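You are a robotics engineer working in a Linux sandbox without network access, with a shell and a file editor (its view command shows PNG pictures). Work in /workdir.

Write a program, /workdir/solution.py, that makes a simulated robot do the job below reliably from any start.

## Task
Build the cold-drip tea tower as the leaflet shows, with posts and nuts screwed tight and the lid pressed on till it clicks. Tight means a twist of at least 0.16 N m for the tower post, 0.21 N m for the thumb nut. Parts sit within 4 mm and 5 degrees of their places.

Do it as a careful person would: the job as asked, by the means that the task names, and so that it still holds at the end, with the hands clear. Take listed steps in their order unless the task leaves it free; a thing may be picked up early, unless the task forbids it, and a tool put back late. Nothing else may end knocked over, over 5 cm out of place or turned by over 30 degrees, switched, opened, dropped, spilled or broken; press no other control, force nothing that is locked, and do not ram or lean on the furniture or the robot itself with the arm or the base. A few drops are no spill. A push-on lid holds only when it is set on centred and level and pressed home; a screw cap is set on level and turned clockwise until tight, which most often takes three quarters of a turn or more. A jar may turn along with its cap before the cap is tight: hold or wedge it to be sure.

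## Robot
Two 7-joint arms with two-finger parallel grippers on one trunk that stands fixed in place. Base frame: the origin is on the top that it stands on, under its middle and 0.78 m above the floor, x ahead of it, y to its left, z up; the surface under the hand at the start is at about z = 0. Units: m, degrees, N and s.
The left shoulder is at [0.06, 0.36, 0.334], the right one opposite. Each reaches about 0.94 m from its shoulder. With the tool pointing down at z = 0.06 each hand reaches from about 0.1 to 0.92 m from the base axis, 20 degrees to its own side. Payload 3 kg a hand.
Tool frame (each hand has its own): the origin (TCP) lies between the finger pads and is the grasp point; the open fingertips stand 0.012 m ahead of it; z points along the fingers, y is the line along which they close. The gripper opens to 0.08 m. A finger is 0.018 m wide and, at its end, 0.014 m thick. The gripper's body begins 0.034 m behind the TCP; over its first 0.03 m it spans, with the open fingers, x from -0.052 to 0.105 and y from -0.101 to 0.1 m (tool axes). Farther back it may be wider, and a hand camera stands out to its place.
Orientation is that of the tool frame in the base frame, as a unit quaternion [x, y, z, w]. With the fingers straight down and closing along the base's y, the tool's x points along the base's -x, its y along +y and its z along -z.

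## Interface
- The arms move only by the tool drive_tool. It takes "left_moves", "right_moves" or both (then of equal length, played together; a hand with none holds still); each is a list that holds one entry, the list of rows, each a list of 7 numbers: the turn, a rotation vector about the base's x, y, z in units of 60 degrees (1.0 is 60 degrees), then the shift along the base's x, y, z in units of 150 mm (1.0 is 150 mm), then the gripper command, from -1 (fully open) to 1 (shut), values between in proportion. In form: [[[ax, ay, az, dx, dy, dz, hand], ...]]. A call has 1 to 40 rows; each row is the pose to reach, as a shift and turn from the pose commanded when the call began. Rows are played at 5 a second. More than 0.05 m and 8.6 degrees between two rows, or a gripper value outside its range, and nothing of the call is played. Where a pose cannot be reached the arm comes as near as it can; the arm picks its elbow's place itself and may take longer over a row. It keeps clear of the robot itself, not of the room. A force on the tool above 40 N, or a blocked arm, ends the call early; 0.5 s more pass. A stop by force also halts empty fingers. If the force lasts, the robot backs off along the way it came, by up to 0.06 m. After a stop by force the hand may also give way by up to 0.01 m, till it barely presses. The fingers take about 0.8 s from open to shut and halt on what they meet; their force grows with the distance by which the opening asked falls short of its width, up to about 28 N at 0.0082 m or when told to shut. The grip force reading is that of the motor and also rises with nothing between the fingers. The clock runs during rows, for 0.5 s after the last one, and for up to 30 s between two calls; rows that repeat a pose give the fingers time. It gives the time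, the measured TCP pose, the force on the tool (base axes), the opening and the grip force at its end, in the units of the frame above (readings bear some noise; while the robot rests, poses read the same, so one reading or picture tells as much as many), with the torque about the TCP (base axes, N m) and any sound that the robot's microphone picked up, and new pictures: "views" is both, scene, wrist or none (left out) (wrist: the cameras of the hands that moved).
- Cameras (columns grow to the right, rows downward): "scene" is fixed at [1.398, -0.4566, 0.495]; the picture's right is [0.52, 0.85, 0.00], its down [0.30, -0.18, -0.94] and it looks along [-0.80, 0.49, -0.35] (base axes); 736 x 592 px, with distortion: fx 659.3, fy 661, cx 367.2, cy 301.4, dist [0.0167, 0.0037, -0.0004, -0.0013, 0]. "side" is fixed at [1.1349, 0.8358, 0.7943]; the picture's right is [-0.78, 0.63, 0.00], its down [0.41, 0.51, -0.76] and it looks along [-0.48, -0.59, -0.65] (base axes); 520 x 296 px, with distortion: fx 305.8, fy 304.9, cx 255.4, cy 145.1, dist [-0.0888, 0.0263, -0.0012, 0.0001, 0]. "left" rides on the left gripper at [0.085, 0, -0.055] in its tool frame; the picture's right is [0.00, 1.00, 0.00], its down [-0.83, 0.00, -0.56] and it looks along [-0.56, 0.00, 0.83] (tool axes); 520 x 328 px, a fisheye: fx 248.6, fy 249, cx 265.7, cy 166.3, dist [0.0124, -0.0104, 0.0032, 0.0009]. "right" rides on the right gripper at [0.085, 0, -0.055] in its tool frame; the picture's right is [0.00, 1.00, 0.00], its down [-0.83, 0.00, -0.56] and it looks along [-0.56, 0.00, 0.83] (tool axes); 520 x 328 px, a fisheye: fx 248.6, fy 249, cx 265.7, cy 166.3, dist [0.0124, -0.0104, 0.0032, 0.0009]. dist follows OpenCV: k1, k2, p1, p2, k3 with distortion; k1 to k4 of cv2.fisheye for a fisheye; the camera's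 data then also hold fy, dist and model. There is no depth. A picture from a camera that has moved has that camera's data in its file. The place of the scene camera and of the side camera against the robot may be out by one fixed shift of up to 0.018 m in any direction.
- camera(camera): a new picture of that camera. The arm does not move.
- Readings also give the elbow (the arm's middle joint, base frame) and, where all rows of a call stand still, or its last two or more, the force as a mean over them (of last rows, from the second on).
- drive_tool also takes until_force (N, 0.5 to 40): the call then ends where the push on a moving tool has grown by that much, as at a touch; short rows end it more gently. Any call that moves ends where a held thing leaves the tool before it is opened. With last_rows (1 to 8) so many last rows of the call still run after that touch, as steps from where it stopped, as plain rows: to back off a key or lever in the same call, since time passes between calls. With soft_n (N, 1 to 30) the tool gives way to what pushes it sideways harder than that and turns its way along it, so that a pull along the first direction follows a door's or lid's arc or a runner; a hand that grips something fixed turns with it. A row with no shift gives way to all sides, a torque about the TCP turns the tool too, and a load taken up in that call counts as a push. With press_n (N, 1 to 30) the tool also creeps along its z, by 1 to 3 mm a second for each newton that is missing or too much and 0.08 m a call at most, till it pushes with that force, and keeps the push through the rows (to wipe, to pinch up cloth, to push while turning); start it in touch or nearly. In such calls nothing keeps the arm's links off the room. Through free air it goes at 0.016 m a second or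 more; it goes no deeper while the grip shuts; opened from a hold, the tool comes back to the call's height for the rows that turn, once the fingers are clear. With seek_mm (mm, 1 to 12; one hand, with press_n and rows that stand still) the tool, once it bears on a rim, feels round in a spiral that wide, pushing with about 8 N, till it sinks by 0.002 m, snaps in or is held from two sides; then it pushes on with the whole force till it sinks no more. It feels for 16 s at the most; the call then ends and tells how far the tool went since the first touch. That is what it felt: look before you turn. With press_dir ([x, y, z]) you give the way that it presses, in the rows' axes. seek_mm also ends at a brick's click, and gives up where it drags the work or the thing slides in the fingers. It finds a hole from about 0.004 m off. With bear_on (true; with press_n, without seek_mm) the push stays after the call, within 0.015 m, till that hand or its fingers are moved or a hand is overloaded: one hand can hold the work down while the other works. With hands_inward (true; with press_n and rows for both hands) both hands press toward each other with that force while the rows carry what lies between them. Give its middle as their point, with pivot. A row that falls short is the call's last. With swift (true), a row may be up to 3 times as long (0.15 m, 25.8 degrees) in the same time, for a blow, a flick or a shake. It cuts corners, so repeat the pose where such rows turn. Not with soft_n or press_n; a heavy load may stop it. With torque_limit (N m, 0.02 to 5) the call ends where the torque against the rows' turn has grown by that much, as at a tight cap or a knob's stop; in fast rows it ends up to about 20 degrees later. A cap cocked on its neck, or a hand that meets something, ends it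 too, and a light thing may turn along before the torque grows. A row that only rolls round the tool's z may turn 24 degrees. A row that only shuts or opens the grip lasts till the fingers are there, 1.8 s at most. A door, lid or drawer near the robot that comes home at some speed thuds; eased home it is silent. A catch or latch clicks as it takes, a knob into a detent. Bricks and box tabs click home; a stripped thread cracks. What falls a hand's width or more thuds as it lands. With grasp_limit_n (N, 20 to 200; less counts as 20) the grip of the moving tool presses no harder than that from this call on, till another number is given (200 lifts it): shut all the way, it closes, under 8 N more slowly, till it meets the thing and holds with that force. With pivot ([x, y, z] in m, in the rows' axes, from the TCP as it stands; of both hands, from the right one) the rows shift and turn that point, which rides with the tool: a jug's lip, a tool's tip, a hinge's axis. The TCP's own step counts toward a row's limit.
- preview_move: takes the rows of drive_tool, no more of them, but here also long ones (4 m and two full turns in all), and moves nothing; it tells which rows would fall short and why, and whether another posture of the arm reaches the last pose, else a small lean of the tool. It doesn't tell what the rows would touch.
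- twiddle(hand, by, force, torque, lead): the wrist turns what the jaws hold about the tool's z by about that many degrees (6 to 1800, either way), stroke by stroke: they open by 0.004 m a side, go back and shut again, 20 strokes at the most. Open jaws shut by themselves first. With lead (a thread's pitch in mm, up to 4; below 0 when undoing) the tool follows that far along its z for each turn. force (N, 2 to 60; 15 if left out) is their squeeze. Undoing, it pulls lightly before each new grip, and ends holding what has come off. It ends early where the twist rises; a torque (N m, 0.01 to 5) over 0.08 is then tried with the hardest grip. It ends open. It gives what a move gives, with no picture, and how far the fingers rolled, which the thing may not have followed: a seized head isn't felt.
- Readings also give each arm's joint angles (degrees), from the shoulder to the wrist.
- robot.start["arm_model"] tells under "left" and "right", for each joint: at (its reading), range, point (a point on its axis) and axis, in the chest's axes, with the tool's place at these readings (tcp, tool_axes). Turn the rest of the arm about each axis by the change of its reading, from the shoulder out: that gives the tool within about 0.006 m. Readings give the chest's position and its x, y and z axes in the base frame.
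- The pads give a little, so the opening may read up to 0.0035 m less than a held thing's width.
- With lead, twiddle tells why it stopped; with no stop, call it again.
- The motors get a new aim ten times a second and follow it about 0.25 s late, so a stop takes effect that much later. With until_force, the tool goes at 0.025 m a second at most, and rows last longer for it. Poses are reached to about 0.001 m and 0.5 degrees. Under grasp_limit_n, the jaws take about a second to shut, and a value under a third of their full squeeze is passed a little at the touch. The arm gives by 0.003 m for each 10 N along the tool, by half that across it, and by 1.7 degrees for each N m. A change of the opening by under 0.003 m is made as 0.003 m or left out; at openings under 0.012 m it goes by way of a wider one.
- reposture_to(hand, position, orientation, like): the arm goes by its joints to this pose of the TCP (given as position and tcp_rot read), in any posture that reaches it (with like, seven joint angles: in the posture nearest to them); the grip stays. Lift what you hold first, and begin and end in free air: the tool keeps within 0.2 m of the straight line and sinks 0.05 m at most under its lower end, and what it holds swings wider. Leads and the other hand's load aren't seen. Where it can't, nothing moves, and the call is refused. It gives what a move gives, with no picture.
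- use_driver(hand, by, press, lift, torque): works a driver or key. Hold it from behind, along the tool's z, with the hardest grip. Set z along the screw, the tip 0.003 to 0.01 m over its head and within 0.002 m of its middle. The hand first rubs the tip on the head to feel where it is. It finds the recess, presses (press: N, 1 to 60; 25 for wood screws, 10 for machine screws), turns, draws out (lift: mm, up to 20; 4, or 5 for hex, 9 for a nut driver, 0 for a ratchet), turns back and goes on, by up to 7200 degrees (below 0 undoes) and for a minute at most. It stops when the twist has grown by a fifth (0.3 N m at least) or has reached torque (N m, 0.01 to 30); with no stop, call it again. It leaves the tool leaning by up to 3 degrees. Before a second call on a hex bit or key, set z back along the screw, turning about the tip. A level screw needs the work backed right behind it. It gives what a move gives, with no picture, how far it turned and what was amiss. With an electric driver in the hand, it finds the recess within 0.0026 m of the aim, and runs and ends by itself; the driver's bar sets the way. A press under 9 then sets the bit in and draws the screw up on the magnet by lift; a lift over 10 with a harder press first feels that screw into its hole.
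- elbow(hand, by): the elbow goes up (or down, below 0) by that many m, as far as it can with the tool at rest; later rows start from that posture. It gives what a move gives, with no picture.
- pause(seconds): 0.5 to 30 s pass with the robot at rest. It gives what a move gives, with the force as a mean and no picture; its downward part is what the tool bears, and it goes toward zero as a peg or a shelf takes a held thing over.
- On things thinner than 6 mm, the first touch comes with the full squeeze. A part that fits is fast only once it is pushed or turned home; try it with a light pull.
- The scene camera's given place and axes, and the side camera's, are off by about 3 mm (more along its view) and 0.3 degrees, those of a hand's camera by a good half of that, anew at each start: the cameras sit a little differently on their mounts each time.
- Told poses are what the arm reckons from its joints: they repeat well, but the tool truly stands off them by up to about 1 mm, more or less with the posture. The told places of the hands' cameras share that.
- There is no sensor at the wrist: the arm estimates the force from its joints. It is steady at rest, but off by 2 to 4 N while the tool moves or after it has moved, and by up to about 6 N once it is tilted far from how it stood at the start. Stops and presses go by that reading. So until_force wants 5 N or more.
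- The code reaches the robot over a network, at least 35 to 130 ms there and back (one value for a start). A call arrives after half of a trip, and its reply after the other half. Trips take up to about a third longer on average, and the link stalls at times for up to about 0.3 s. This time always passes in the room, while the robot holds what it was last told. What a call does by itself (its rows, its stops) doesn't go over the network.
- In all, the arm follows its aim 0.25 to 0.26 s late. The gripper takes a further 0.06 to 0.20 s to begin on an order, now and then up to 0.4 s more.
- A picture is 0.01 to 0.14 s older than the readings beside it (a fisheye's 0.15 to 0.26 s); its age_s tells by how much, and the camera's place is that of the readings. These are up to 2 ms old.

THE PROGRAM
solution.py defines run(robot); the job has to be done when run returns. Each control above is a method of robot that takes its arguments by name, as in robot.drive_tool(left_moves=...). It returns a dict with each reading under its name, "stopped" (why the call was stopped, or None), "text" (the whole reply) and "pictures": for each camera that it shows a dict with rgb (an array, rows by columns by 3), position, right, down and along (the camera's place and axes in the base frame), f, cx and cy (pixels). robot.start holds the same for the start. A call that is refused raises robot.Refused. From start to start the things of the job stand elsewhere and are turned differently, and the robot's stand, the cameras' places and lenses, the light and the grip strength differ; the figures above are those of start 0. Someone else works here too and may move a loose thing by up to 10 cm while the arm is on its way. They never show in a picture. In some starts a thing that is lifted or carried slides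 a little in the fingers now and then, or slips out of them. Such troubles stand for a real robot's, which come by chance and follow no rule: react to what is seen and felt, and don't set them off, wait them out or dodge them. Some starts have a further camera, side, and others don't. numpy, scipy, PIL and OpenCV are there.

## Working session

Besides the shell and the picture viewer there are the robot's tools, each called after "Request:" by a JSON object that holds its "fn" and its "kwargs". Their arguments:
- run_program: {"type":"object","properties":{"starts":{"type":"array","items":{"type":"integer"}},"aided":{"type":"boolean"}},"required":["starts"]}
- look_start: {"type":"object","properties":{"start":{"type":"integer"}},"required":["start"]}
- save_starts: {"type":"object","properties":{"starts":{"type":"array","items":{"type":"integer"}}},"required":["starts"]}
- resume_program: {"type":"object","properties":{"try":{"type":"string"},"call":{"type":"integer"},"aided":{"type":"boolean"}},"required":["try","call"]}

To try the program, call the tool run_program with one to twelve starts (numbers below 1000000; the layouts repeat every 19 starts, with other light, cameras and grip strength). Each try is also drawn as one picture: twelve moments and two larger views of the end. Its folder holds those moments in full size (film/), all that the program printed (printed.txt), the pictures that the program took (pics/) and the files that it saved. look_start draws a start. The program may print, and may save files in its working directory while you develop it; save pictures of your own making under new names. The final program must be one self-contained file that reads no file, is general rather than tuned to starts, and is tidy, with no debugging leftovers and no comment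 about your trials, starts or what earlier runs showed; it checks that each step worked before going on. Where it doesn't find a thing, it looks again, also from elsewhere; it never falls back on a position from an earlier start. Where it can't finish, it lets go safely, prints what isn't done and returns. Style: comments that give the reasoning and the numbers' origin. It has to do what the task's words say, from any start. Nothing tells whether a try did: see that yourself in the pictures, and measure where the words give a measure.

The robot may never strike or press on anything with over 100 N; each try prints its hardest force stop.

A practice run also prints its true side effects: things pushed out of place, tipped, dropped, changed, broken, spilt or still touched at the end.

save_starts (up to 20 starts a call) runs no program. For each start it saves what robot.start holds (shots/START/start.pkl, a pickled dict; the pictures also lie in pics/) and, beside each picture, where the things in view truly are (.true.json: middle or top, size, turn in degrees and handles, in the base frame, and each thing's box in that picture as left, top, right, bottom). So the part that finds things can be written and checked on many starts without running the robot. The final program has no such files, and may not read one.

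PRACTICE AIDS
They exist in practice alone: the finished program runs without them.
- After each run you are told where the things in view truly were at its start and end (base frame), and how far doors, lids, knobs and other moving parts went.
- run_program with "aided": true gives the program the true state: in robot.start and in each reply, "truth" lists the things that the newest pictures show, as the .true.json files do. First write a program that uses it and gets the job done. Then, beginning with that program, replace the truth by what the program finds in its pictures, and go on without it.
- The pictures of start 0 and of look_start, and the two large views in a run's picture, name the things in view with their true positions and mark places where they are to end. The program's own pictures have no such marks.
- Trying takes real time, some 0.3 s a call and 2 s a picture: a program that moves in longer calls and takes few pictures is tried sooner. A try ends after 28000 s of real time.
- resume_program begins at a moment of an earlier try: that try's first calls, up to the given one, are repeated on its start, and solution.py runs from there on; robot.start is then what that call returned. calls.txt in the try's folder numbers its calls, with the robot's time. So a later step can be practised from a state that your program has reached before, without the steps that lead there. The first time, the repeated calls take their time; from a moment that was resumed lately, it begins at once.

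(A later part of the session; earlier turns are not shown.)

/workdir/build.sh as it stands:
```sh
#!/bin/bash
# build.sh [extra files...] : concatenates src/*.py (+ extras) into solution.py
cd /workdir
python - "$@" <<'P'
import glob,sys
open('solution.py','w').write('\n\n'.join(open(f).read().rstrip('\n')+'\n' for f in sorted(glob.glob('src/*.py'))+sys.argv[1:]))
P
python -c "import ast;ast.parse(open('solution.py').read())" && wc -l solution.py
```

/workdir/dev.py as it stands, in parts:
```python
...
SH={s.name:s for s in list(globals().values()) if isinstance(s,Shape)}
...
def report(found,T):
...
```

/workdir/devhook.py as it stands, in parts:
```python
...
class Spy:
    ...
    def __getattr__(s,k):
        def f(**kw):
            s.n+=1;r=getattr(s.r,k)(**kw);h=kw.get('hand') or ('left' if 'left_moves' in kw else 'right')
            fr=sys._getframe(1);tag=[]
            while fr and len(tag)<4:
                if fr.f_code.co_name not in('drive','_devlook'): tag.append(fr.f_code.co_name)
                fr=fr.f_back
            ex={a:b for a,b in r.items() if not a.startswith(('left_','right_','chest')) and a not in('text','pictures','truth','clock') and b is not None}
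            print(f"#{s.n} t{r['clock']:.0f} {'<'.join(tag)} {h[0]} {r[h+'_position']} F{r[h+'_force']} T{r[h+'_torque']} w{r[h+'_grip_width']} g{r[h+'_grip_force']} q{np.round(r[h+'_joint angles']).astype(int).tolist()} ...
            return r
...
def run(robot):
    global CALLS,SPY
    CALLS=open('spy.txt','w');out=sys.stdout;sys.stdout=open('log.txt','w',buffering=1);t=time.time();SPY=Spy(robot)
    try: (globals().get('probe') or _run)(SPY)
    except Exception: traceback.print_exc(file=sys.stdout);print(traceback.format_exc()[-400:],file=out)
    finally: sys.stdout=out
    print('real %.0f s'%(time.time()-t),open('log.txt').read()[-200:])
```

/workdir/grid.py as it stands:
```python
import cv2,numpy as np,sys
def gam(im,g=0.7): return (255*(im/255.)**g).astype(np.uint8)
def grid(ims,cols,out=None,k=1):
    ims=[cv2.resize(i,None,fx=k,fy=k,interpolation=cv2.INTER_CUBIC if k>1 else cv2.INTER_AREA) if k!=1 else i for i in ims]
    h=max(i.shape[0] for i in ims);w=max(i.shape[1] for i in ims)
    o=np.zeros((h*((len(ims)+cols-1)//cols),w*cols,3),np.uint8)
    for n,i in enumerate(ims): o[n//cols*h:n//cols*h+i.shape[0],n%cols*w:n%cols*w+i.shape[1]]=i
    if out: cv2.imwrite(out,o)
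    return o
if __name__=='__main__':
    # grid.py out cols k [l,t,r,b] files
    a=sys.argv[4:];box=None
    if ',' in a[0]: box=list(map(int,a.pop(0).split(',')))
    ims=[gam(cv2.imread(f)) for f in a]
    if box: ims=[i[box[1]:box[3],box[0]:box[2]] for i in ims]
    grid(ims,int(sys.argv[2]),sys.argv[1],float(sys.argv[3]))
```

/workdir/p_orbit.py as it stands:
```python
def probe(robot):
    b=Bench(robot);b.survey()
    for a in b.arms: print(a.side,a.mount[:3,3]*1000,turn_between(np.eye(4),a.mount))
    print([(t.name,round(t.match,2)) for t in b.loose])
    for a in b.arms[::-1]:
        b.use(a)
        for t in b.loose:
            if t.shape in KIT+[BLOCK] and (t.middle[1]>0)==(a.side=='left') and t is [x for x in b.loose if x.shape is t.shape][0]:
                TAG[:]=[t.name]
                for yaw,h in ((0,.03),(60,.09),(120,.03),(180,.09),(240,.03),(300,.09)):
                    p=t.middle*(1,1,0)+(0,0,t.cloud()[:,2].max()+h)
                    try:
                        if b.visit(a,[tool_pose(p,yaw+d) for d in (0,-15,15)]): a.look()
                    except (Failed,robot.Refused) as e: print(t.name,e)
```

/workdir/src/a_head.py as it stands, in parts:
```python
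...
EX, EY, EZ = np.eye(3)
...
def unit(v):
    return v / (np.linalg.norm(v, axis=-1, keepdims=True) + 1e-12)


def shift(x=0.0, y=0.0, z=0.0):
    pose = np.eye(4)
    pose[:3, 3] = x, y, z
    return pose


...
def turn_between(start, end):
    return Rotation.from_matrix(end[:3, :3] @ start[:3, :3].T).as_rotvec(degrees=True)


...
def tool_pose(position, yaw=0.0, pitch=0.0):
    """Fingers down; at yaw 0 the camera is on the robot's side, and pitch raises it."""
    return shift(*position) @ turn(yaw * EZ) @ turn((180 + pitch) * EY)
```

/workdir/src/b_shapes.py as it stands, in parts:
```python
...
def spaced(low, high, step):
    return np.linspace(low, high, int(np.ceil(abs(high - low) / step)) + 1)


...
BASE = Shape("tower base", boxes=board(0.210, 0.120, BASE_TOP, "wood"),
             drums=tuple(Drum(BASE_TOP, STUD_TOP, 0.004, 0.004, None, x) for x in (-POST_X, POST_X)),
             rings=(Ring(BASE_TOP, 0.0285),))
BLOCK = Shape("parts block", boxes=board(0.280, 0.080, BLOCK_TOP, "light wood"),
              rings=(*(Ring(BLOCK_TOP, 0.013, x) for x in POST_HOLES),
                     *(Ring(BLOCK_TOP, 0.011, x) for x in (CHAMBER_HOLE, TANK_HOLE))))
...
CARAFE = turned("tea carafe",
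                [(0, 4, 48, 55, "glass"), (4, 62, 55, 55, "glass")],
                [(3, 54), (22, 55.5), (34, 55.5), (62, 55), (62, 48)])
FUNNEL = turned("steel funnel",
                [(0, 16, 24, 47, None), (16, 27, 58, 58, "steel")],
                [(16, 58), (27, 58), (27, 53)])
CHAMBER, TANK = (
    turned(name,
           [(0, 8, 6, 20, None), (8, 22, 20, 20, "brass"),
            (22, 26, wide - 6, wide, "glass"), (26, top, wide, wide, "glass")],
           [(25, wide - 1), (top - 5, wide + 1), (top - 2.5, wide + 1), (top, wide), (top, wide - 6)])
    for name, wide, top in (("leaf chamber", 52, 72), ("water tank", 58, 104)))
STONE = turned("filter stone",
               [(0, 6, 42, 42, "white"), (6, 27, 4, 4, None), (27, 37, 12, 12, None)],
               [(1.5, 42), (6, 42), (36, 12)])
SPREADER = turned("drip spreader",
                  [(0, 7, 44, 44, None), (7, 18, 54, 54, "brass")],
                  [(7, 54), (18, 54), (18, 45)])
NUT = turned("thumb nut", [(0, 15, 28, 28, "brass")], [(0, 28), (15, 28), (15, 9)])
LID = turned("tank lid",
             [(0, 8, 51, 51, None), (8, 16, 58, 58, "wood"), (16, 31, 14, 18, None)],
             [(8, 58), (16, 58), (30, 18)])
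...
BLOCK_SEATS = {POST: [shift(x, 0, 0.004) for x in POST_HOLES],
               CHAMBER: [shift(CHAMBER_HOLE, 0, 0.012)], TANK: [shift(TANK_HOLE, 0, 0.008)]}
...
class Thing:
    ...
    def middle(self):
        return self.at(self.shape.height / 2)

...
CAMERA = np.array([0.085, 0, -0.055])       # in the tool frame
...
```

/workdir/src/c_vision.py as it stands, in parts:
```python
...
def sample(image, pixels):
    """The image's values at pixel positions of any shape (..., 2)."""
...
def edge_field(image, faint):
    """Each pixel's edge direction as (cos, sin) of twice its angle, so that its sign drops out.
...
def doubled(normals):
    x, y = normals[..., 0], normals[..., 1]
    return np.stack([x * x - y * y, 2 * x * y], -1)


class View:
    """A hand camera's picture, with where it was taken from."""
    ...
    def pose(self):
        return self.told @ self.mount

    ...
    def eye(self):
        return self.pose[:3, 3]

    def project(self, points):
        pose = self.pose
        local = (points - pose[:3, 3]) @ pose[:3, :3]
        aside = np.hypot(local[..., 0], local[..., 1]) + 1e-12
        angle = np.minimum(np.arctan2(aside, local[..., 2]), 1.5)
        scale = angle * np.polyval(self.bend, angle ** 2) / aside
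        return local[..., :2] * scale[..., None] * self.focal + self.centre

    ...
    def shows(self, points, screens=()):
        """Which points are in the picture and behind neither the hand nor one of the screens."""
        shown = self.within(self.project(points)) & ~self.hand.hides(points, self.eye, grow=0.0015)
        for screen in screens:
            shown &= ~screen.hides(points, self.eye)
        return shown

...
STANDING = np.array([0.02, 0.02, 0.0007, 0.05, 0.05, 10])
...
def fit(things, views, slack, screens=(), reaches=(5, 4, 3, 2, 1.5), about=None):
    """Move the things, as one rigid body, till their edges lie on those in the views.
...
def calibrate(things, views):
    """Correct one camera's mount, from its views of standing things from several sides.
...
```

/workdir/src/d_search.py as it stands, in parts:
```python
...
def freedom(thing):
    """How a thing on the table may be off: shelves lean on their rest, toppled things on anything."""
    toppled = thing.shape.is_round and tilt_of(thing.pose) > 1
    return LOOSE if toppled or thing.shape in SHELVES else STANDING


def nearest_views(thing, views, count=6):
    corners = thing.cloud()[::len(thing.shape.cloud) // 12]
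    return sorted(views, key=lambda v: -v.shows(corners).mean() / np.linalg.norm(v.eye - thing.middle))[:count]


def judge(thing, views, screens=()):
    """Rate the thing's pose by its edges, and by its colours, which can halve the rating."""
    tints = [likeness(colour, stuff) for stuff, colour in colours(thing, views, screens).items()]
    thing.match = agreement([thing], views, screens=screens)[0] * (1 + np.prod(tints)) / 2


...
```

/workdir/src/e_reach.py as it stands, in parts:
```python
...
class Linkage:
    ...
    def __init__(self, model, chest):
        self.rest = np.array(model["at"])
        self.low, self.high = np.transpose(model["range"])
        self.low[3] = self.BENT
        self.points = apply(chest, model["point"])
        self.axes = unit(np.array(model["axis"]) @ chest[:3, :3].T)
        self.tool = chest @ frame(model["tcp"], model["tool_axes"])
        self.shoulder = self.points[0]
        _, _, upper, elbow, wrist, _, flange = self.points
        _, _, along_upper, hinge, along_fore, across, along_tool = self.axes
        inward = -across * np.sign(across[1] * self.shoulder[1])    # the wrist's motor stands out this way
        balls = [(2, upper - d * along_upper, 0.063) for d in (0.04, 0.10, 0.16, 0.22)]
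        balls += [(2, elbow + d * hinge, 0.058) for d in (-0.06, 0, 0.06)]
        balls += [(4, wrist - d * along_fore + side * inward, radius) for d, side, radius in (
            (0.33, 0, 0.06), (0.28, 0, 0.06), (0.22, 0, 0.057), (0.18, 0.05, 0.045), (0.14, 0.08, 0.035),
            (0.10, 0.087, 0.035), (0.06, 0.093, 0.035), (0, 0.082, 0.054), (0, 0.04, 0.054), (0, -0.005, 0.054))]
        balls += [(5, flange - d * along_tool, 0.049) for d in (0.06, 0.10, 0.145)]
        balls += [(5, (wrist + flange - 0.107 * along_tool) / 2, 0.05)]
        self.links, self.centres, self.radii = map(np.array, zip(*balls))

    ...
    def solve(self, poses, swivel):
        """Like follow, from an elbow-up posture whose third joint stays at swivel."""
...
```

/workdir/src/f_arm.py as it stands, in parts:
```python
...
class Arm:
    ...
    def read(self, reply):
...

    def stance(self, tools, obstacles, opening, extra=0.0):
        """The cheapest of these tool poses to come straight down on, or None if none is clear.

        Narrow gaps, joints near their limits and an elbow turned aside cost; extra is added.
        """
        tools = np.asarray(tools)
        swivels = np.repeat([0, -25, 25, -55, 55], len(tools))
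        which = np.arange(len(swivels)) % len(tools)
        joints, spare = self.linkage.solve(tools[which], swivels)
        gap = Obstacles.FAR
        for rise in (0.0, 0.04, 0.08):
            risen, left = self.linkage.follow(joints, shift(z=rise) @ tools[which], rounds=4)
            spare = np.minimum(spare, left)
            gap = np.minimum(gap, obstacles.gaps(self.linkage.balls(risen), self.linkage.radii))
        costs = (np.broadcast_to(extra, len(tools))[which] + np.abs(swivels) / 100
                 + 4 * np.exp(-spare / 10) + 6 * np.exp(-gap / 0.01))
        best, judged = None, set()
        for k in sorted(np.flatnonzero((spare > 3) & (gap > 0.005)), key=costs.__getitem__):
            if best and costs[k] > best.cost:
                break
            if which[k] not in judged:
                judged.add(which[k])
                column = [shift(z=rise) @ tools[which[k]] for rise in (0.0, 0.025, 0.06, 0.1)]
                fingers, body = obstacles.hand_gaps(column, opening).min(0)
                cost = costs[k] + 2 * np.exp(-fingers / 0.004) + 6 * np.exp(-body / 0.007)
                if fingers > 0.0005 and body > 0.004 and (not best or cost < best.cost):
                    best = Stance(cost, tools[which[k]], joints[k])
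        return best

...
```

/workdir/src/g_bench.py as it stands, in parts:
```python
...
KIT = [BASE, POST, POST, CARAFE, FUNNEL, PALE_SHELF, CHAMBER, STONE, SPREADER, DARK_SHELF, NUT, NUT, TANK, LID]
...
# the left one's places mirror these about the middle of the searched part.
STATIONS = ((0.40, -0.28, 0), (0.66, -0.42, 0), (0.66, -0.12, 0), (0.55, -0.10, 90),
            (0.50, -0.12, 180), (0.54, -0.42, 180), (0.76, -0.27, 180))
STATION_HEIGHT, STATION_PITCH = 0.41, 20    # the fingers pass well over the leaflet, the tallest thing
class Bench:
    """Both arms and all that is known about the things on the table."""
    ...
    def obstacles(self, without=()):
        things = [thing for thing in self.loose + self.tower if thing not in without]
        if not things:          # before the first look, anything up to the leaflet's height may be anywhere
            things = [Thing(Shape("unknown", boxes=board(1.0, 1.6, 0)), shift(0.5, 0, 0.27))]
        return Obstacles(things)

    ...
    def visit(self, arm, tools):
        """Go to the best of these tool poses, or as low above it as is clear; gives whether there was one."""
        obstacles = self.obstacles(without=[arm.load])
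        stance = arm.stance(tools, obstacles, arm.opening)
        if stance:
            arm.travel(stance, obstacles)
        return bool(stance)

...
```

Request:
{"fn": "run_program", "kwargs": {"starts": [2,6], "aided": true}}

```text
start 2: the program ran to its end; ended at 25 s after 14 calls; force stops 0; side effects: none; picture: runs/009_start2/film.png
truly, at the start (base frame, m): tower base middle [0.651, 0.199, 0.017], turned 80.0 degrees; pale shelf middle [0.709, 0.554, 0.016], turned -78.0 degrees; dark shelf middle [0.575, 0.515, 0.018], turned 87.0 degrees; tea carafe middle [0.518, 0.112, 0.031], turned -98.0 degrees; steel funnel middle [0.698, -0.09, 0.014], turned 108.0 degrees; leaf chamber middle [0.692, -0.254, 0.036], turned 70.0 degrees; filter stone middle [0.676, -0.17, 0.019], turned 78.0 degrees; drip spreader middle [0.788, -0.185, 0.009], turned 1.0 degrees; water tank middle [0.565, 0.012, 0.06], turned 93.0 degrees; tower post middle [0.578, -0.202, 0.115], turned 93.0 degrees; thumb nut middle [0.704, 0.364, 0.008], turned -37.0 degrees; tower post middle [0.575, -0.147, 0.115], turned 93.0 degrees; thumb nut middle [0.765, 0.222, 0.008], turned 102.0 degrees; tank lid middle [0.678, -0.005, 0.016], turned -175.0 degrees; teapot lid middle [0.347, 0.281, 0.116], turned 150.0 degrees; leaflet middle [0.37, -0.24, 0.133], turned 79.0 degrees
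truly, at the end (base frame, m): tower base middle [0.651, 0.199, 0.017], turned 80.0 degrees; pale shelf middle [0.709, 0.554, 0.016], turned -78.0 degrees; dark shelf middle [0.575, 0.515, 0.018], turned 87.0 degrees; tea carafe middle [0.518, 0.112, 0.031], turned -98.0 degrees; steel funnel middle [0.698, -0.09, 0.014], turned 108.0 degrees; leaf chamber middle [0.692, -0.254, 0.036], turned 70.0 degrees; filter stone middle [0.676, -0.17, 0.019], turned 78.0 degrees; drip spreader middle [0.788, -0.185, 0.009], turned 1.0 degrees; water tank middle [0.565, 0.012, 0.06], turned 93.0 degrees; tower post middle [0.578, -0.202, 0.115], turned 93.0 degrees; thumb nut middle [0.704, 0.364, 0.008], turned -37.0 degrees; tower post middle [0.575, -0.147, 0.115], turned 93.0 degrees; thumb nut middle [0.765, 0.222, 0.008], turned 102.0 degrees; tank lid middle [0.678, -0.005, 0.016], turned -175.0 degrees; tasting bowl middle [0.39, 0.64, 0.015], turned 90.0 degrees; tasting bowl middle [0.25, 0.55, 0.015], turned 90.0 degrees
robe') or _run)(SPY)
         ~~~~~~~~~~~~~~~~~~~~~~~~~~~~~~~~^^^^^
  File "solution.py", line 1181, in probe
    b=Bench(robot);b.survey()
                   ~~~~~~~~^^
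  File "solution.py", line 1135, in survey
    calibrate(standing, own)
    ~~~~~~~~~^^^^^^^^^^^^^^^
  File "solution.py", line 516, in calibrate
    mount = views[0].mount
            ~~~~~^^^
IndexError: list index out of range

real 41 s 5, in survey
    calibrate(standing, own)
    ~~~~~~~~~^^^^^^^^^^^^^^^
  File "solution.py", line 516, in calibrate
    mount = views[0].mount
            ~~~~~^^^
IndexError: list index out of range

start 6: the program ran to its end; ended at 25 s after 14 calls; force stops 0; side effects: none; picture: runs/009_start6/film.png
truly, at the start (base frame, m): tower base middle [0.554, 0.209, 0.017], turned -91.0 degrees; pale shelf middle [0.745, 0.444, 0.017], turned -79.0 degrees; dark shelf middle [0.586, 0.452, 0.018], turned 50.0 degrees; tea carafe middle [0.716, 0.199, 0.031], turned -152.0 degrees; steel funnel middle [0.666, -0.241, 0.014], turned 69.0 degrees; leaf chamber middle [0.561, -0.079, 0.048], turned 94.0 degrees; filter stone middle [0.692, -0.089, 0.019], turned 63.0 degrees; drip spreader middle [0.755, 0.036, 0.009], turned -162.0 degrees; water tank middle [0.668, 0.047, 0.052], turned -94.0 degrees; tower post middle [0.571, -0.204, 0.115], turned 94.0 degrees; thumb nut middle [0.799, 0.17, 0.008], turned -13.0 degrees; tower post middle [0.567, -0.149, 0.115], turned 94.0 degrees; thumb nut middle [0.694, 0.293, 0.008], turned 88.0 degrees; tank lid middle [0.786, -0.135, 0.016], turned 48.0 degrees; teapot lid middle [0.347, 0.331, 0.116], turned 150.0 degrees; leaflet middle [0.394, -0.176, 0.133], turned 92.0 degrees
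truly, at the end (base frame, m): tower base middle [0.554, 0.209, 0.017], turned -91.0 degrees; pale shelf middle [0.745, 0.444, 0.017], turned -79.0 degrees; dark shelf middle [0.586, 0.452, 0.018], turned 50.0 degrees; tea carafe middle [0.716, 0.199, 0.031], turned -152.0 degrees; steel funnel middle [0.666, -0.241, 0.014], turned 69.0 degrees; leaf chamber middle [0.561, -0.079, 0.048], turned 94.0 degrees; filter stone middle [0.692, -0.089, 0.019], turned 63.0 degrees; drip spreader middle [0.755, 0.036, 0.009], turned -162.0 degrees; water tank middle [0.668, 0.047, 0.052], turned -94.0 degrees; tower post middle [0.571, -0.204, 0.115], turned 94.0 degrees; thumb nut middle [0.799, 0.17, 0.008], turned -13.0 degrees; tower post middle [0.567, -0.149, 0.115], turned 94.0 degrees; thumb nut middle [0.694, 0.293, 0.008], turned 88.0 degrees; tank lid middle [0.786, -0.135, 0.016], turned 48.0 degrees; tasting bowl middle [0.39, 0.69, 0.015], turned 90.0 degrees; tasting bowl middle [0.25, 0.6, 0.015], turned 90.0 degrees
robe') or _run)(SPY)
         ~~~~~~~~~~~~~~~~~~~~~~~~~~~~~~~~^^^^^
  File "solution.py", line 1181, in probe
    b=Bench(robot);b.survey()
                   ~~~~~~~~^^
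  File "solution.py", line 1135, in survey
    calibrate(standing, own)
    ~~~~~~~~~^^^^^^^^^^^^^^^
  File "solution.py", line 516, in calibrate
    mount = views[0].mount
            ~~~~~^^^
IndexError: list index out of range

real 45 s 5, in survey
    calibrate(standing, own)
    ~~~~~~~~~^^^^^^^^^^^^^^^
  File "solution.py", line 516, in calibrate
    mount = views[0].mount
            ~~~~~^^^
IndexError: list index out of range
```

```bash
cd /workdir && cut -c1-170 runs/009_start2/spy.txt; python -c "
from dev import *
s=pickle.load(open('shots/0/start.pkl','rb'))
class R: start=s
b=Bench(R);a=b.arms[0]
for x,y,yaw in STATIONS:
    T=tool_pose((x, y, STATION_HEIGHT), yaw, STATION_PITCH) @ shift(*-CAMERA);print(T[:3,3],[a.linkage.solve((shift(z=z)@T)[None],0)[1] for z in (0,.08)])
"
```

```text
#1 t2 move<travel<visit<park l [0.5269, 0.3214, 0.4051] F[-0.6, -1.2, 0.8] T[0.12, -0.07, 0.02] w0.08 g0.1 q[0, -16, 4, 125, 1, 71, 4] {"left joints allow a turn about th
#2 t4 travel<visit<park<use l [0.3596, 0.63, 0.4204] F[0.5, -1.8, 0.2] T[0.32, -0.07, -0.09] w0.08 g0.0 q[-40, -28, -2, 134, -1, 74, -41] 
#3 t5 move<travel<visit<overview r [0.5632, -0.2072, 0.3414] F[2.1, -0.3, -0.3] T[0.06, 0.19, 0.15] w0.08 g0.0 q[12, -4, 5, 122, 0, 62, 17] {"right joints allow a turn ab
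#4 t6 travel<visit<overview<survey r [0.4615, -0.2801, 0.3293] F[0.6, -1.4, 0.3] T[0.05, 0.03, 0.24] w0.08 g0.1 q[9, -12, 1, 129, 4, 82, 8] 
#5 t7 look<overview<survey<probe r [0.4616, -0.2801, 0.3292] F[0.6, -1.5, 0.3] T[0.06, 0.01, 0.24] w0.08 g0.1 q[9, -11, 1, 129, 4, 82, 8] {"right joints allow a turn abou
#6 t9 travel<visit<overview<survey r [0.5501, -0.0388, 0.3293] F[1.7, -0.6, -0.7] T[0.0, -0.09, 0.13] w0.08 g0.0 q[36, 14, 2, 99, -17, 80, -47] 
#7 t10 look<overview<survey<probe r [0.5501, -0.0389, 0.3291] F[1.8, -0.5, -0.6] T[0.0, -0.08, 0.13] w0.08 g0.1 q[36, 14, 2, 99, -17, 80, -47] {"right joints allow a turn
#8 t13 travel<visit<overview<survey r [0.4389, -0.12, 0.3288] F[2.5, 0.5, 0.2] T[-0.16, 0.21, 0.13] w0.08 g0.1 q[37, -24, -2, 149, -19, 40, -132] 
#9 t14 look<overview<survey<probe r [0.439, -0.1199, 0.3287] F[2.4, 0.4, 0.1] T[-0.15, 0.18, 0.14] w0.08 g0.1 q[37, -24, -2, 149, -19, 40, -132] {"right joints allow a tu
#10 t16 travel<visit<overview<survey r [0.4785, -0.4204, 0.3287] F[2.0, 1.1, -0.9] T[-0.26, 0.13, -0.03] w0.08 g0.1 q[-6, -31, -3, 156, 3, 35, -191] 
#11 t17 look<overview<survey<probe r [0.4787, -0.42, 0.3288] F[2.0, 0.8, -1.0] T[-0.24, 0.13, -0.01] w0.08 g0.1 q[-6, -31, -3, 156, 3, 36, -190] {"right joints allow a tu
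#12 t20 travel<visit<overview<survey r [0.6982, -0.2704, 0.3295] F[3.4, 0.4, -0.8] T[-0.16, 0.25, 0.19] w0.08 g0.0 q[4, 8, 4, 115, -6, 37, -168] 
#13 t21 look<overview<survey<probe r [0.699, -0.2699, 0.3294] F[3.0, 0.4, -0.3] T[-0.16, 0.17, 0.2] w0.08 g0.0 q[4, 8, 4, 115, -6, 37, -168] {"right joints allow a turn a
#14 t25 travel<visit<park<use r [0.3597, -0.6298, 0.4198] F[1.1, 0.3, -0.5] T[-0.1, 0.12, 0.09] w0.08 g0.0 q[-40, -28, -2, 134, -1, 74, -41] 
[ 0.4611 -0.28    0.3292] [array([44.5375]), array([53.8937])]
[ 0.7211 -0.42    0.3292] [array([25.2337]), array([0.3303])]
[ 0.7211 -0.12    0.3292] [array([-1.]), array([-1.])]
[ 0.55   -0.0389  0.3292] [array([63.4123]), array([53.9937])]
[ 0.4389 -0.12    0.3292] [array([24.6128]), array([32.8204])]
[ 0.4789 -0.42    0.3292] [array([16.5146]), array([17.665])]
[ 0.6989 -0.27    0.3292] [array([40.7041]), array([39.7096])]
```

```bash
cd /workdir && sed -n 1p runs/009_start2/spy.txt | cut -c130-; cat runs/009_start2/log.txt | head -5; python -c "
from dev import *
s=pickle.load(open('shots/2/start.pkl','rb'))
class R: start=s
b=Bench(R);a=b.arms[1]
for x,y,yaw in STATIONS:
    T=tool_pose((x, .1-y, STATION_HEIGHT), -yaw, STATION_PITCH) @ shift(*-CAMERA);print(T[:3,3],[a.linkage.solve((shift(z=z)@T)[None],0)[1] for z in (0,.08)],a.stance([T],b.obstacles(),.08) is not None)
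"
```

```text
1, 4] {"left joints allow a turn about the tool's z of": [220.0, -120.0]}
Traceback (most recent call last):
  File "solution.py", line 1174, in run
    try: (globals().get('probe') or _run)(SPY)
         ~~~~~~~~~~~~~~~~~~~~~~~~~~~~~~~~^^^^^
  File "solution.py", line 1181, in probe
[0.4611 0.38   0.3292] [array([43.5481]), array([52.9586])] False
[0.7211 0.52   0.3292] [array([16.5566]), array([-1.])] False
[0.7211 0.22   0.3292] [array([19.1134]), array([-1.])] False
[0.55   0.1389 0.3292] [array([61.0263]), array([68.2951])] False
[0.4389 0.22   0.3292] [array([16.0802]), array([25.037])] False
[0.4789 0.52   0.3292] [array([-1.]), array([0.3893])] False
[0.6989 0.37   0.3292] [array([27.6607]), array([27.777])] False
```

```bash
cd /workdir && python - <<'E'
s=open('src/e_reach.py').read()
s=s.replace('''        _, _, along_upper, hinge, along_fore, across, along_tool = self.axes
''','''        hinge, along_fore, across = self.axes[3:6]
        along_fore = along_fore * np.sign(along_fore @ (wrist - elbow))     # the arms mirror each other
        along_upper, along_tool = unit(upper - self.shoulder), self.tool[:3, 2]
''')
open('src/e_reach.py','w').write(s)
s=open('src/f_arm.py').read()
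s=s.replace("opening, extra=0.0):","opening, extra=0.0, approach=0.08):").replace("for rise in (0.0, 0.04, 0.08):","for rise in spaced(0, approach, 0.04):").replace("for rise in (0.0, 0.025, 0.06, 0.1)]","for rise in spaced(0, approach, 0.027)]")
open('src/f_arm.py','w').write(s)
s=open('src/g_bench.py').read()
s=s.replace("arm.stance(tools, obstacles, arm.opening)","arm.stance(tools, obstacles, arm.opening, approach=0)").replace("(0.66, -0.42, 0), (0.66, -0.12, 0)","(0.64, -0.42, 0), (0.64, -0.12, 0)").replace("(0.54, -0.42, 180)","(0.56, -0.44, 150)")
open('src/g_bench.py','w').write(s)
s=open('devhook.py').read()
s=s.replace("and b is not None}","and 'joints allow' not in a and b is not None}").replace("print(traceback.format_exc()[-400:],file=out)","pass")
open('devhook.py','w').write(s)
E
./build.sh devhook.py p_orbit.py; python -c "
from dev import *
s=pickle.load(open('shots/2/start.pkl','rb'))
class R: start=s
b=Bench(R)
for a,k in zip(b.arms,(1,-1)):
    print([a.stance([tool_pose((x, .05+k*(y-.05), STATION_HEIGHT), k*yaw, STATION_PITCH) @ shift(*-CAMERA)],b.obstacles(),.08,approach=0) is not None for x,y,yaw in STATIONS])
"
```

```text
1195 solution.py
[True, True, True, True, True, True, True]
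[True, True, True, True, True, True, True]
```

Request:
{"fn": "run_program", "kwargs": {"starts": [2,6], "aided": true}}

```text
start 2: the program ran to its end; ended at 377 s after 180 calls; force stops 0; side effects: none; picture: runs/010_start2/film.png
truly, at the start (base frame, m): tower base middle [0.651, 0.199, 0.017], turned 80.0 degrees; pale shelf middle [0.709, 0.554, 0.016], turned -78.0 degrees; dark shelf middle [0.575, 0.515, 0.018], turned 87.0 degrees; tea carafe middle [0.518, 0.112, 0.031], turned -98.0 degrees; steel funnel middle [0.698, -0.09, 0.014], turned 108.0 degrees; leaf chamber middle [0.692, -0.254, 0.036], turned 70.0 degrees; filter stone middle [0.676, -0.17, 0.019], turned 78.0 degrees; drip spreader middle [0.788, -0.185, 0.009], turned 1.0 degrees; water tank middle [0.565, 0.012, 0.06], turned 93.0 degrees; tower post middle [0.578, -0.202, 0.115], turned 93.0 degrees; thumb nut middle [0.704, 0.364, 0.008], turned -37.0 degrees; tower post middle [0.575, -0.147, 0.115], turned 93.0 degrees; thumb nut middle [0.765, 0.222, 0.008], turned 102.0 degrees; tank lid middle [0.678, -0.005, 0.016], turned -175.0 degrees; teapot lid middle [0.347, 0.281, 0.116], turned 150.0 degrees; leaflet middle [0.37, -0.24, 0.133], turned 79.0 degrees
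truly, at the end (base frame, m): tower base middle [0.651, 0.199, 0.017], turned 80.0 degrees; pale shelf middle [0.709, 0.554, 0.016], turned -78.0 degrees; dark shelf middle [0.575, 0.515, 0.018], turned 87.0 degrees; tea carafe middle [0.514, 0.205, 0.031], turned -98.0 degrees; steel funnel middle [0.698, -0.09, 0.014], turned 108.0 degrees; leaf chamber middle [0.692, -0.254, 0.036], turned 70.0 degrees; filter stone middle [0.676, -0.17, 0.019], turned 78.0 degrees; drip spreader middle [0.788, -0.185, 0.009], turned 1.0 degrees; water tank middle [0.565, 0.012, 0.06], turned 93.0 degrees; tower post middle [0.578, -0.202, 0.115], turned 93.0 degrees; thumb nut middle [0.704, 0.364, 0.008], turned -37.0 degrees; tower post middle [0.575, -0.147, 0.115], turned 93.0 degrees; thumb nut middle [0.765, 0.222, 0.008], turned 102.0 degrees; tank lid middle [0.678, -0.005, 0.016], turned -175.0 degrees; leaflet middle [0.37, -0.24, 0.133], turned 79.0 degrees; parts block middle [0.571, -0.092, 0.017], turned 93.0 degrees
real 378 s umb nut', np.float64(0.56)), ('thumb nut', np.float64(0.52)), ('water tank', np.float64(0.46)), ('tower post', np.float64(0.38)), ('tower post', np.float64(0.36)), ('steel beaker', np.float64(0.25))]

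start 6: the program ran to its end; ended at 378 s after 178 calls; force stops 0; side effects: none; picture: runs/010_start6/film.png
truly, at the start (base frame, m): tower base middle [0.554, 0.209, 0.017], turned -91.0 degrees; pale shelf middle [0.745, 0.444, 0.017], turned -79.0 degrees; dark shelf middle [0.586, 0.452, 0.018], turned 50.0 degrees; tea carafe middle [0.716, 0.199, 0.031], turned -152.0 degrees; steel funnel middle [0.666, -0.241, 0.014], turned 69.0 degrees; leaf chamber middle [0.561, -0.079, 0.048], turned 94.0 degrees; filter stone middle [0.692, -0.089, 0.019], turned 63.0 degrees; drip spreader middle [0.755, 0.036, 0.009], turned -162.0 degrees; water tank middle [0.668, 0.047, 0.052], turned -94.0 degrees; tower post middle [0.571, -0.204, 0.115], turned 94.0 degrees; thumb nut middle [0.799, 0.17, 0.008], turned -13.0 degrees; tower post middle [0.567, -0.149, 0.115], turned 94.0 degrees; thumb nut middle [0.694, 0.293, 0.008], turned 88.0 degrees; tank lid middle [0.786, -0.135, 0.016], turned 48.0 degrees; teapot lid middle [0.347, 0.331, 0.116], turned 150.0 degrees; leaflet middle [0.394, -0.176, 0.133], turned 92.0 degrees
truly, at the end (base frame, m): tower base middle [0.554, 0.209, 0.017], turned -91.0 degrees; pale shelf middle [0.745, 0.444, 0.017], turned -79.0 degrees; dark shelf middle [0.586, 0.452, 0.018], turned 50.0 degrees; tea carafe middle [0.716, 0.199, 0.031], turned -152.0 degrees; steel funnel middle [0.666, -0.241, 0.014], turned 69.0 degrees; leaf chamber middle [0.561, -0.079, 0.048], turned 94.0 degrees; filter stone middle [0.692, -0.089, 0.019], turned 63.0 degrees; drip spreader middle [0.755, 0.036, 0.009], turned -162.0 degrees; water tank middle [0.668, 0.047, 0.052], turned -94.0 degrees; tower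 post middle [0.571, -0.204, 0.115], turned 94.0 degrees; thumb nut middle [0.799, 0.17, 0.008], turned -13.0 degrees; tower post middle [0.567, -0.149, 0.115], turned 94.0 degrees; thumb nut middle [0.694, 0.293, 0.008], turned 88.0 degrees; tank lid middle [0.786, -0.135, 0.016], turned 48.0 degrees; leaflet middle [0.394, -0.176, 0.133], turned 92.0 degrees; parts block middle [0.562, -0.094, 0.017], turned 94.0 degrees
real 376 s mb nut', np.float64(0.6)), ('thumb nut', np.float64(0.54)), ('leaf chamber', np.float64(0.46)), ('tower post', np.float64(0.38)), ('tower post', np.float64(0.34)), ('steel beaker', np.float64(0.26))]
```

```bash
cd /workdir && cat >> dev.py <<'E'
def load_log(d):
    out=[];M={}
    with open('/workdir/runs/'+d+'/log.pkl','rb') as f:
        while True:
            try: e=pickle.load(f)
            except EOFError: break
            M.setdefault(e['side'],np.eye(4))[:]=e['mount']
            p=dict(e['pic'],rgb=cv2.imdecode(e['pic']['rgb'],1));v=View(p,e['tool'],e['opening'],M[e['side']])
            v.n=len(out);v.side,v.tag,v.truth,v.opening=e['side'],e['tag'],[t for t in e['truth'] if 'centre' in t],e['opening']
            v.things=[Thing(SH[n],p) for n,p,_ in e['things']];v.load=None;v.tower=[]
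            for t,(_,_,k) in zip(v.things,e['things']):
                if k=='load': v.load=t
                if k=='tower': v.tower.append(t)
            out.append(v)
    return out
E
cat > t2.py <<'E'
from dev import *
for d in ('010_start2','010_start6'):
    print(open(f'runs/{d}/log.txt').read()[:200])
    V=load_log(d);T=sum((v.truth for v in V[:14]),[]);last=None
    for v in V:
        for t in v.truth:
            if t['name']=='tea carafe' and t['centre']!=last: last=t['centre'];print(v.n,v.tag[-1],v.tool[:3,3],last)
    things=V[-1].things
    st=[t for t in things if t.shape in (BASE,BLOCK,FUNNEL,STONE,SPREADER,NUT,LID)]
    for t in things[2:]: fit([t],nearest_views(t,V[:14]),freedom(t),things,reaches=(3,2,1.5));judge(t,nearest_views(t,V[:14]))
    print(report(things,T))
    for h in('right','left'):
        calibrate(st,[v for v in V[14:] if v.side==h]);m=[v for v in V if v.side==h][0].mount;print('near',h,m[:3,3]*1000,turn_between(np.eye(4),m))
E
python t2.py
```

```text
right [ 1.352   0.4139 -2.069 ] [-0.2213  0.0657 -0.0164]
left [ 2.0475  2.5519 -1.4005] [ 0.1089  0.1474 -0.0736]
[('leaflet', np.float64(0.67)), ('teapot', 0.0), ('steel funnel', np.float64(0.75)), 
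0  [ 0.4615 -0.2802  0.3294] [0.518, 0.112, 0.031]
14 tea carafe [0.5185 0.1121 0.1328] [0.514, 0.205, 0.031]
leaf 0 [22,-4,-1 T59/0]; teap 0 [-4,2,15]; funn 78 [0,0,0]; cara 80 [1,0,0]; spre 72 [0,1,0]; base 80 [1,0,0]; shel 88 [0,0,-1 T5/6]; cham 75 [0,0,1]; bloc 78 [1,0,0]; lid 75 [1,1,-2]; bowl 77 [?]; ston 67 [0,1,-1]; shel 83 [1,1,-1 T1/0]; bowl 77 [?]; bowl 71 [?]; nut 78 [1,0,-1]; nut 74 [1,1,-1]; tank 52 [1,1,1]; post 44 [0,0,0]; post 44 [0,0,0]; beak 24 [?]
near right [ 0.7685 -0.4385 -2.9443] [-0.3006  0.1707  0.0515]
near left [ 1.574   1.8762 -1.9269] [-0.0219  0.1935 -0.1035]
right [0.9901 0.5661 2.4037] [0.1238 0.0362 0.005 ]
left [ 0.4278  2.1138 -0.1858] [-0.0277  0.1055  0.2143]
[('leaflet', np.float64(0.61)), ('teapot', 0.0), ('drip spreader', np.float64(0.8)), ('part
0  [ 0.4612 -0.2802  0.3288] [0.716, 0.199, 0.031]
leaf 0 [21,2,5 T59/0]; teap 0 [-4,2,15]; spre 82 [-1,0,0]; bloc 79 [0,0,0]; funn 77 [-1,1,1]; ston 81 [0,0,0]; base 82 [0,-1,0]; shel 86 [0,-1,-1 T8/9]; bowl 78 [?]; bowl 78 [?]; bowl 73 [?]; shel 82 [0,0,-1]; tank 71 [0,0,1]; cara 75 [0,-1,0]; lid 63 [-1,0,-2]; nut 81 [0,0,-1]; nut 69 [-1,-1,-1]; cham 50 [0,0,1]; post 43 [-1,0,-1]; post 40 [-1,1,-1]; beak 27 [?]
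near right [-0.0496  0.3043  0.7642] [ 0.0621  0.1963 -0.0132]
near left [-0.0032  1.8216 -0.6636] [-0.0905  0.1481  0.218 ]
```

```bash
cd /workdir && cat > t2.py <<'E'
from dev import *
D=[]
for d in ('010_start2','010_start6'):
    V=load_log(d);things=V[-1].things
    if d[-1]=='2': things=[t for t in things if t.shape is not CARAFE]
    st=[t for t in things if t.shape in (BASE,BLOCK,FUNNEL,SPREADER)]
    for h in('right','left'):
        calibrate(st,[v for v in V if v.side==h]);m=[v for v in V if v.side==h][0].mount;print(h,m[:3,3]*1000,turn_between(np.eye(4),m))
    for t in things:
        vs=[v for v in V[14:] if np.linalg.norm(v.eye-t.middle)<.30 and v.shows(t.middle[None])[0]]
        if t.shape.is_round and t.shape in KIT and vs:
            fit([t],vs,STANDING,things);z=t.pose[2,3];z0=min((0,.004,.008,.012) if t.shape in BLOCK_SEATS else (0,),key=lambda a:abs(a-z));t.pose[2,3]=z0
            D.append((t,vs))
pickle.dump([(t.name,t.pose,[v.n for v in vs]) for t,vs in D],open('v/D.pkl','wb'))
ims=[]
for s in (CARAFE,CHAMBER,TANK,FUNNEL,STONE,SPREADER,NUT,LID):
    zs=np.arange(-.003,s.height+.004,.00025);rs=np.arange(.001,s.radius+.003,.00025);A=np.zeros((len(zs),len(rs),2));N=A+1e-3
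    ang=np.arange(24)*np.pi/12;o=np.stack([np.cos(ang),np.sin(ang),0*ang],1)
    for t,vs in D:
        if t.shape is not s: continue
        for v in sorted(vs,key=lambda v:np.linalg.norm(v.eye-t.middle))[:9]:
            P=t.pose[:3,3]+zs[:,None,None,None]*EZ+rs[None,:,None,None]*o
            u=v.project(P);n=unit(v.project(P+1e-4*np.cross(EZ,o))-u)[...,::-1]*(1,-1)
            E=edge_field(v.image,14);w=sample(v.open_area,u)
            a=(sample(E,u)*doubled(n)).sum(-1)*w;near=o@(v.eye-t.middle)>0
            for k,m in enumerate((near,~near)): A[...,k]+=a[...,m].sum(-1);N[...,k]+=w[...,m].sum(-1)
    A/=N;out=[]
    for k,S in (('near',A[...,0]),('far',A[...,1]),('all',A.mean(2))):
        c=np.argwhere((S>=cv2.dilate(S,np.ones((7,7))))&(S>.13));c=c[np.argsort(-S[tuple(c.T)])][:6]
        out.append(k+' '+' '.join('(%.1f,%.1f:%d)'%(zs[i]*1000,rs[j]*2000,100*S[i,j]) for i,j in c))
    print(s.name,*out,sep='\n  ')
    im=(np.dstack([0*A[...,0],A[...,1],A[...,0]]).clip(0,1)**.7*255).astype(np.uint8);im[12::40,::4,0]=255;im[::4,36::40,0]=255;ims.append(im[::-1])
H=max(i.shape[0] for i in ims);cv2.imwrite('v/a.png',cv2.resize(np.hstack([np.pad(i,((H-i.shape[0],0),(0,4),(0,0))) for i in ims]),None,fx=1.4,fy=1.4))
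E
python t2.py
```

```text
right [ 0.8789  0.0167 -3.5893] [-0.3072  0.1451  0.0423]
left [ 1.6196  1.8468 -1.7461] [-0.0029  0.1869 -0.0982]
right [0.2586 0.5873 0.7602] [ 0.0892  0.1392 -0.0017]
left [-0.0066  1.74   -0.4635] [-0.0798  0.1477  0.2197]
tea carafe
  near (34.3,55.5:69) (62.3,55.0:63) (62.5,49.0:61) (4.3,55.5:59) (22.3,55.0:59) (6.5,49.5:38)
  far (62.8,54.5:82) (62.5,48.5:46) (6.3,49.0:27) (17.0,38.0:20) (23.3,30.0:16) (27.5,25.5:16)
  all (62.3,55.0:73) (62.3,49.0:53) (64.5,51.0:50) (34.3,55.5:36) (2.3,54.0:35) (6.3,49.0:32)
leaf chamber
  near (72.8,52.0:64) (26.8,52.0:48) (69.5,51.5:45) (69.5,45.0:30) (72.8,45.5:29) (37.0,53.0:24)
  far (73.0,52.0:61) (72.8,45.5:31) (28.0,46.0:20) (23.0,19.5:15)
  all (73.0,52.0:62) (72.8,45.5:30) (25.8,51.5:28) (28.0,46.0:17) (23.3,19.5:13)
water tank
  near (104.3,58.0:76) (30.5,58.0:44) (104.8,52.0:33) (100.0,50.0:25) (85.8,59.0:21) (88.8,59.5:21)
  far (104.0,58.5:74) (104.0,52.0:44) (30.0,53.0:19) (33.3,50.0:19) (26.8,19.5:16) (39.5,45.0:16)
  all (104.3,58.0:75) (104.3,51.5:38) (28.0,56.5:26) (31.3,52.0:17) (26.5,20.0:17) (93.3,50.0:17)
steel funnel
  near (27.3,57.5:74) (27.5,52.5:45) (19.0,42.0:32) (22.5,43.0:27) (16.3,56.0:21) (11.8,27.5:19)
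  far (28.0,57.0:79) (26.8,53.0:44) (17.8,41.5:32) (19.3,52.5:30) (15.3,58.5:25) (3.8,25.0:24)
  all (27.8,57.5:76) (27.3,52.5:44) (18.3,41.0:31) (21.5,50.5:31) (3.0,26.0:20) (9.0,22.0:13)
filter stone
  near (6.8,43.0:86) (3.0,42.0:80) (6.8,4.0:51) (36.5,12.0:51) (28.5,10.5:28)
  far (7.0,42.0:78) (37.0,12.0:61) (24.3,34.5:14)
  all (6.5,42.5:82) (36.8,12.0:55) (7.3,4.5:28) (39.3,8.0:27) (28.0,10.5:15)
drip spreader
  near (19.0,54.5:70) (19.5,46.0:53) (8.3,54.0:42) (12.5,45.5:33) (19.0,26.5:15)
  far (19.0,54.0:79) (19.0,45.5:59) (19.3,32.5:14)
  all (18.8,54.5:75) (19.0,45.5:56) (19.0,26.5:13) (19.0,32.5:13)
thumb nut
  near (15.0,8.0:87) (15.0,27.5:83) (4.3,27.5:33) (-1.2,14.5:16)
  far (15.5,27.5:86) (15.3,8.0:86)
  all (15.3,8.0:86) (15.3,28.0:85) (5.3,28.5:20)
tank lid
  near (15.5,57.5:54) (8.8,58.0:47) (30.0,17.5:31) (16.3,14.0:24)
  far (16.0,57.0:68) (30.3,17.5:24)
  all (15.8,57.5:61) (30.0,17.5:28)
```

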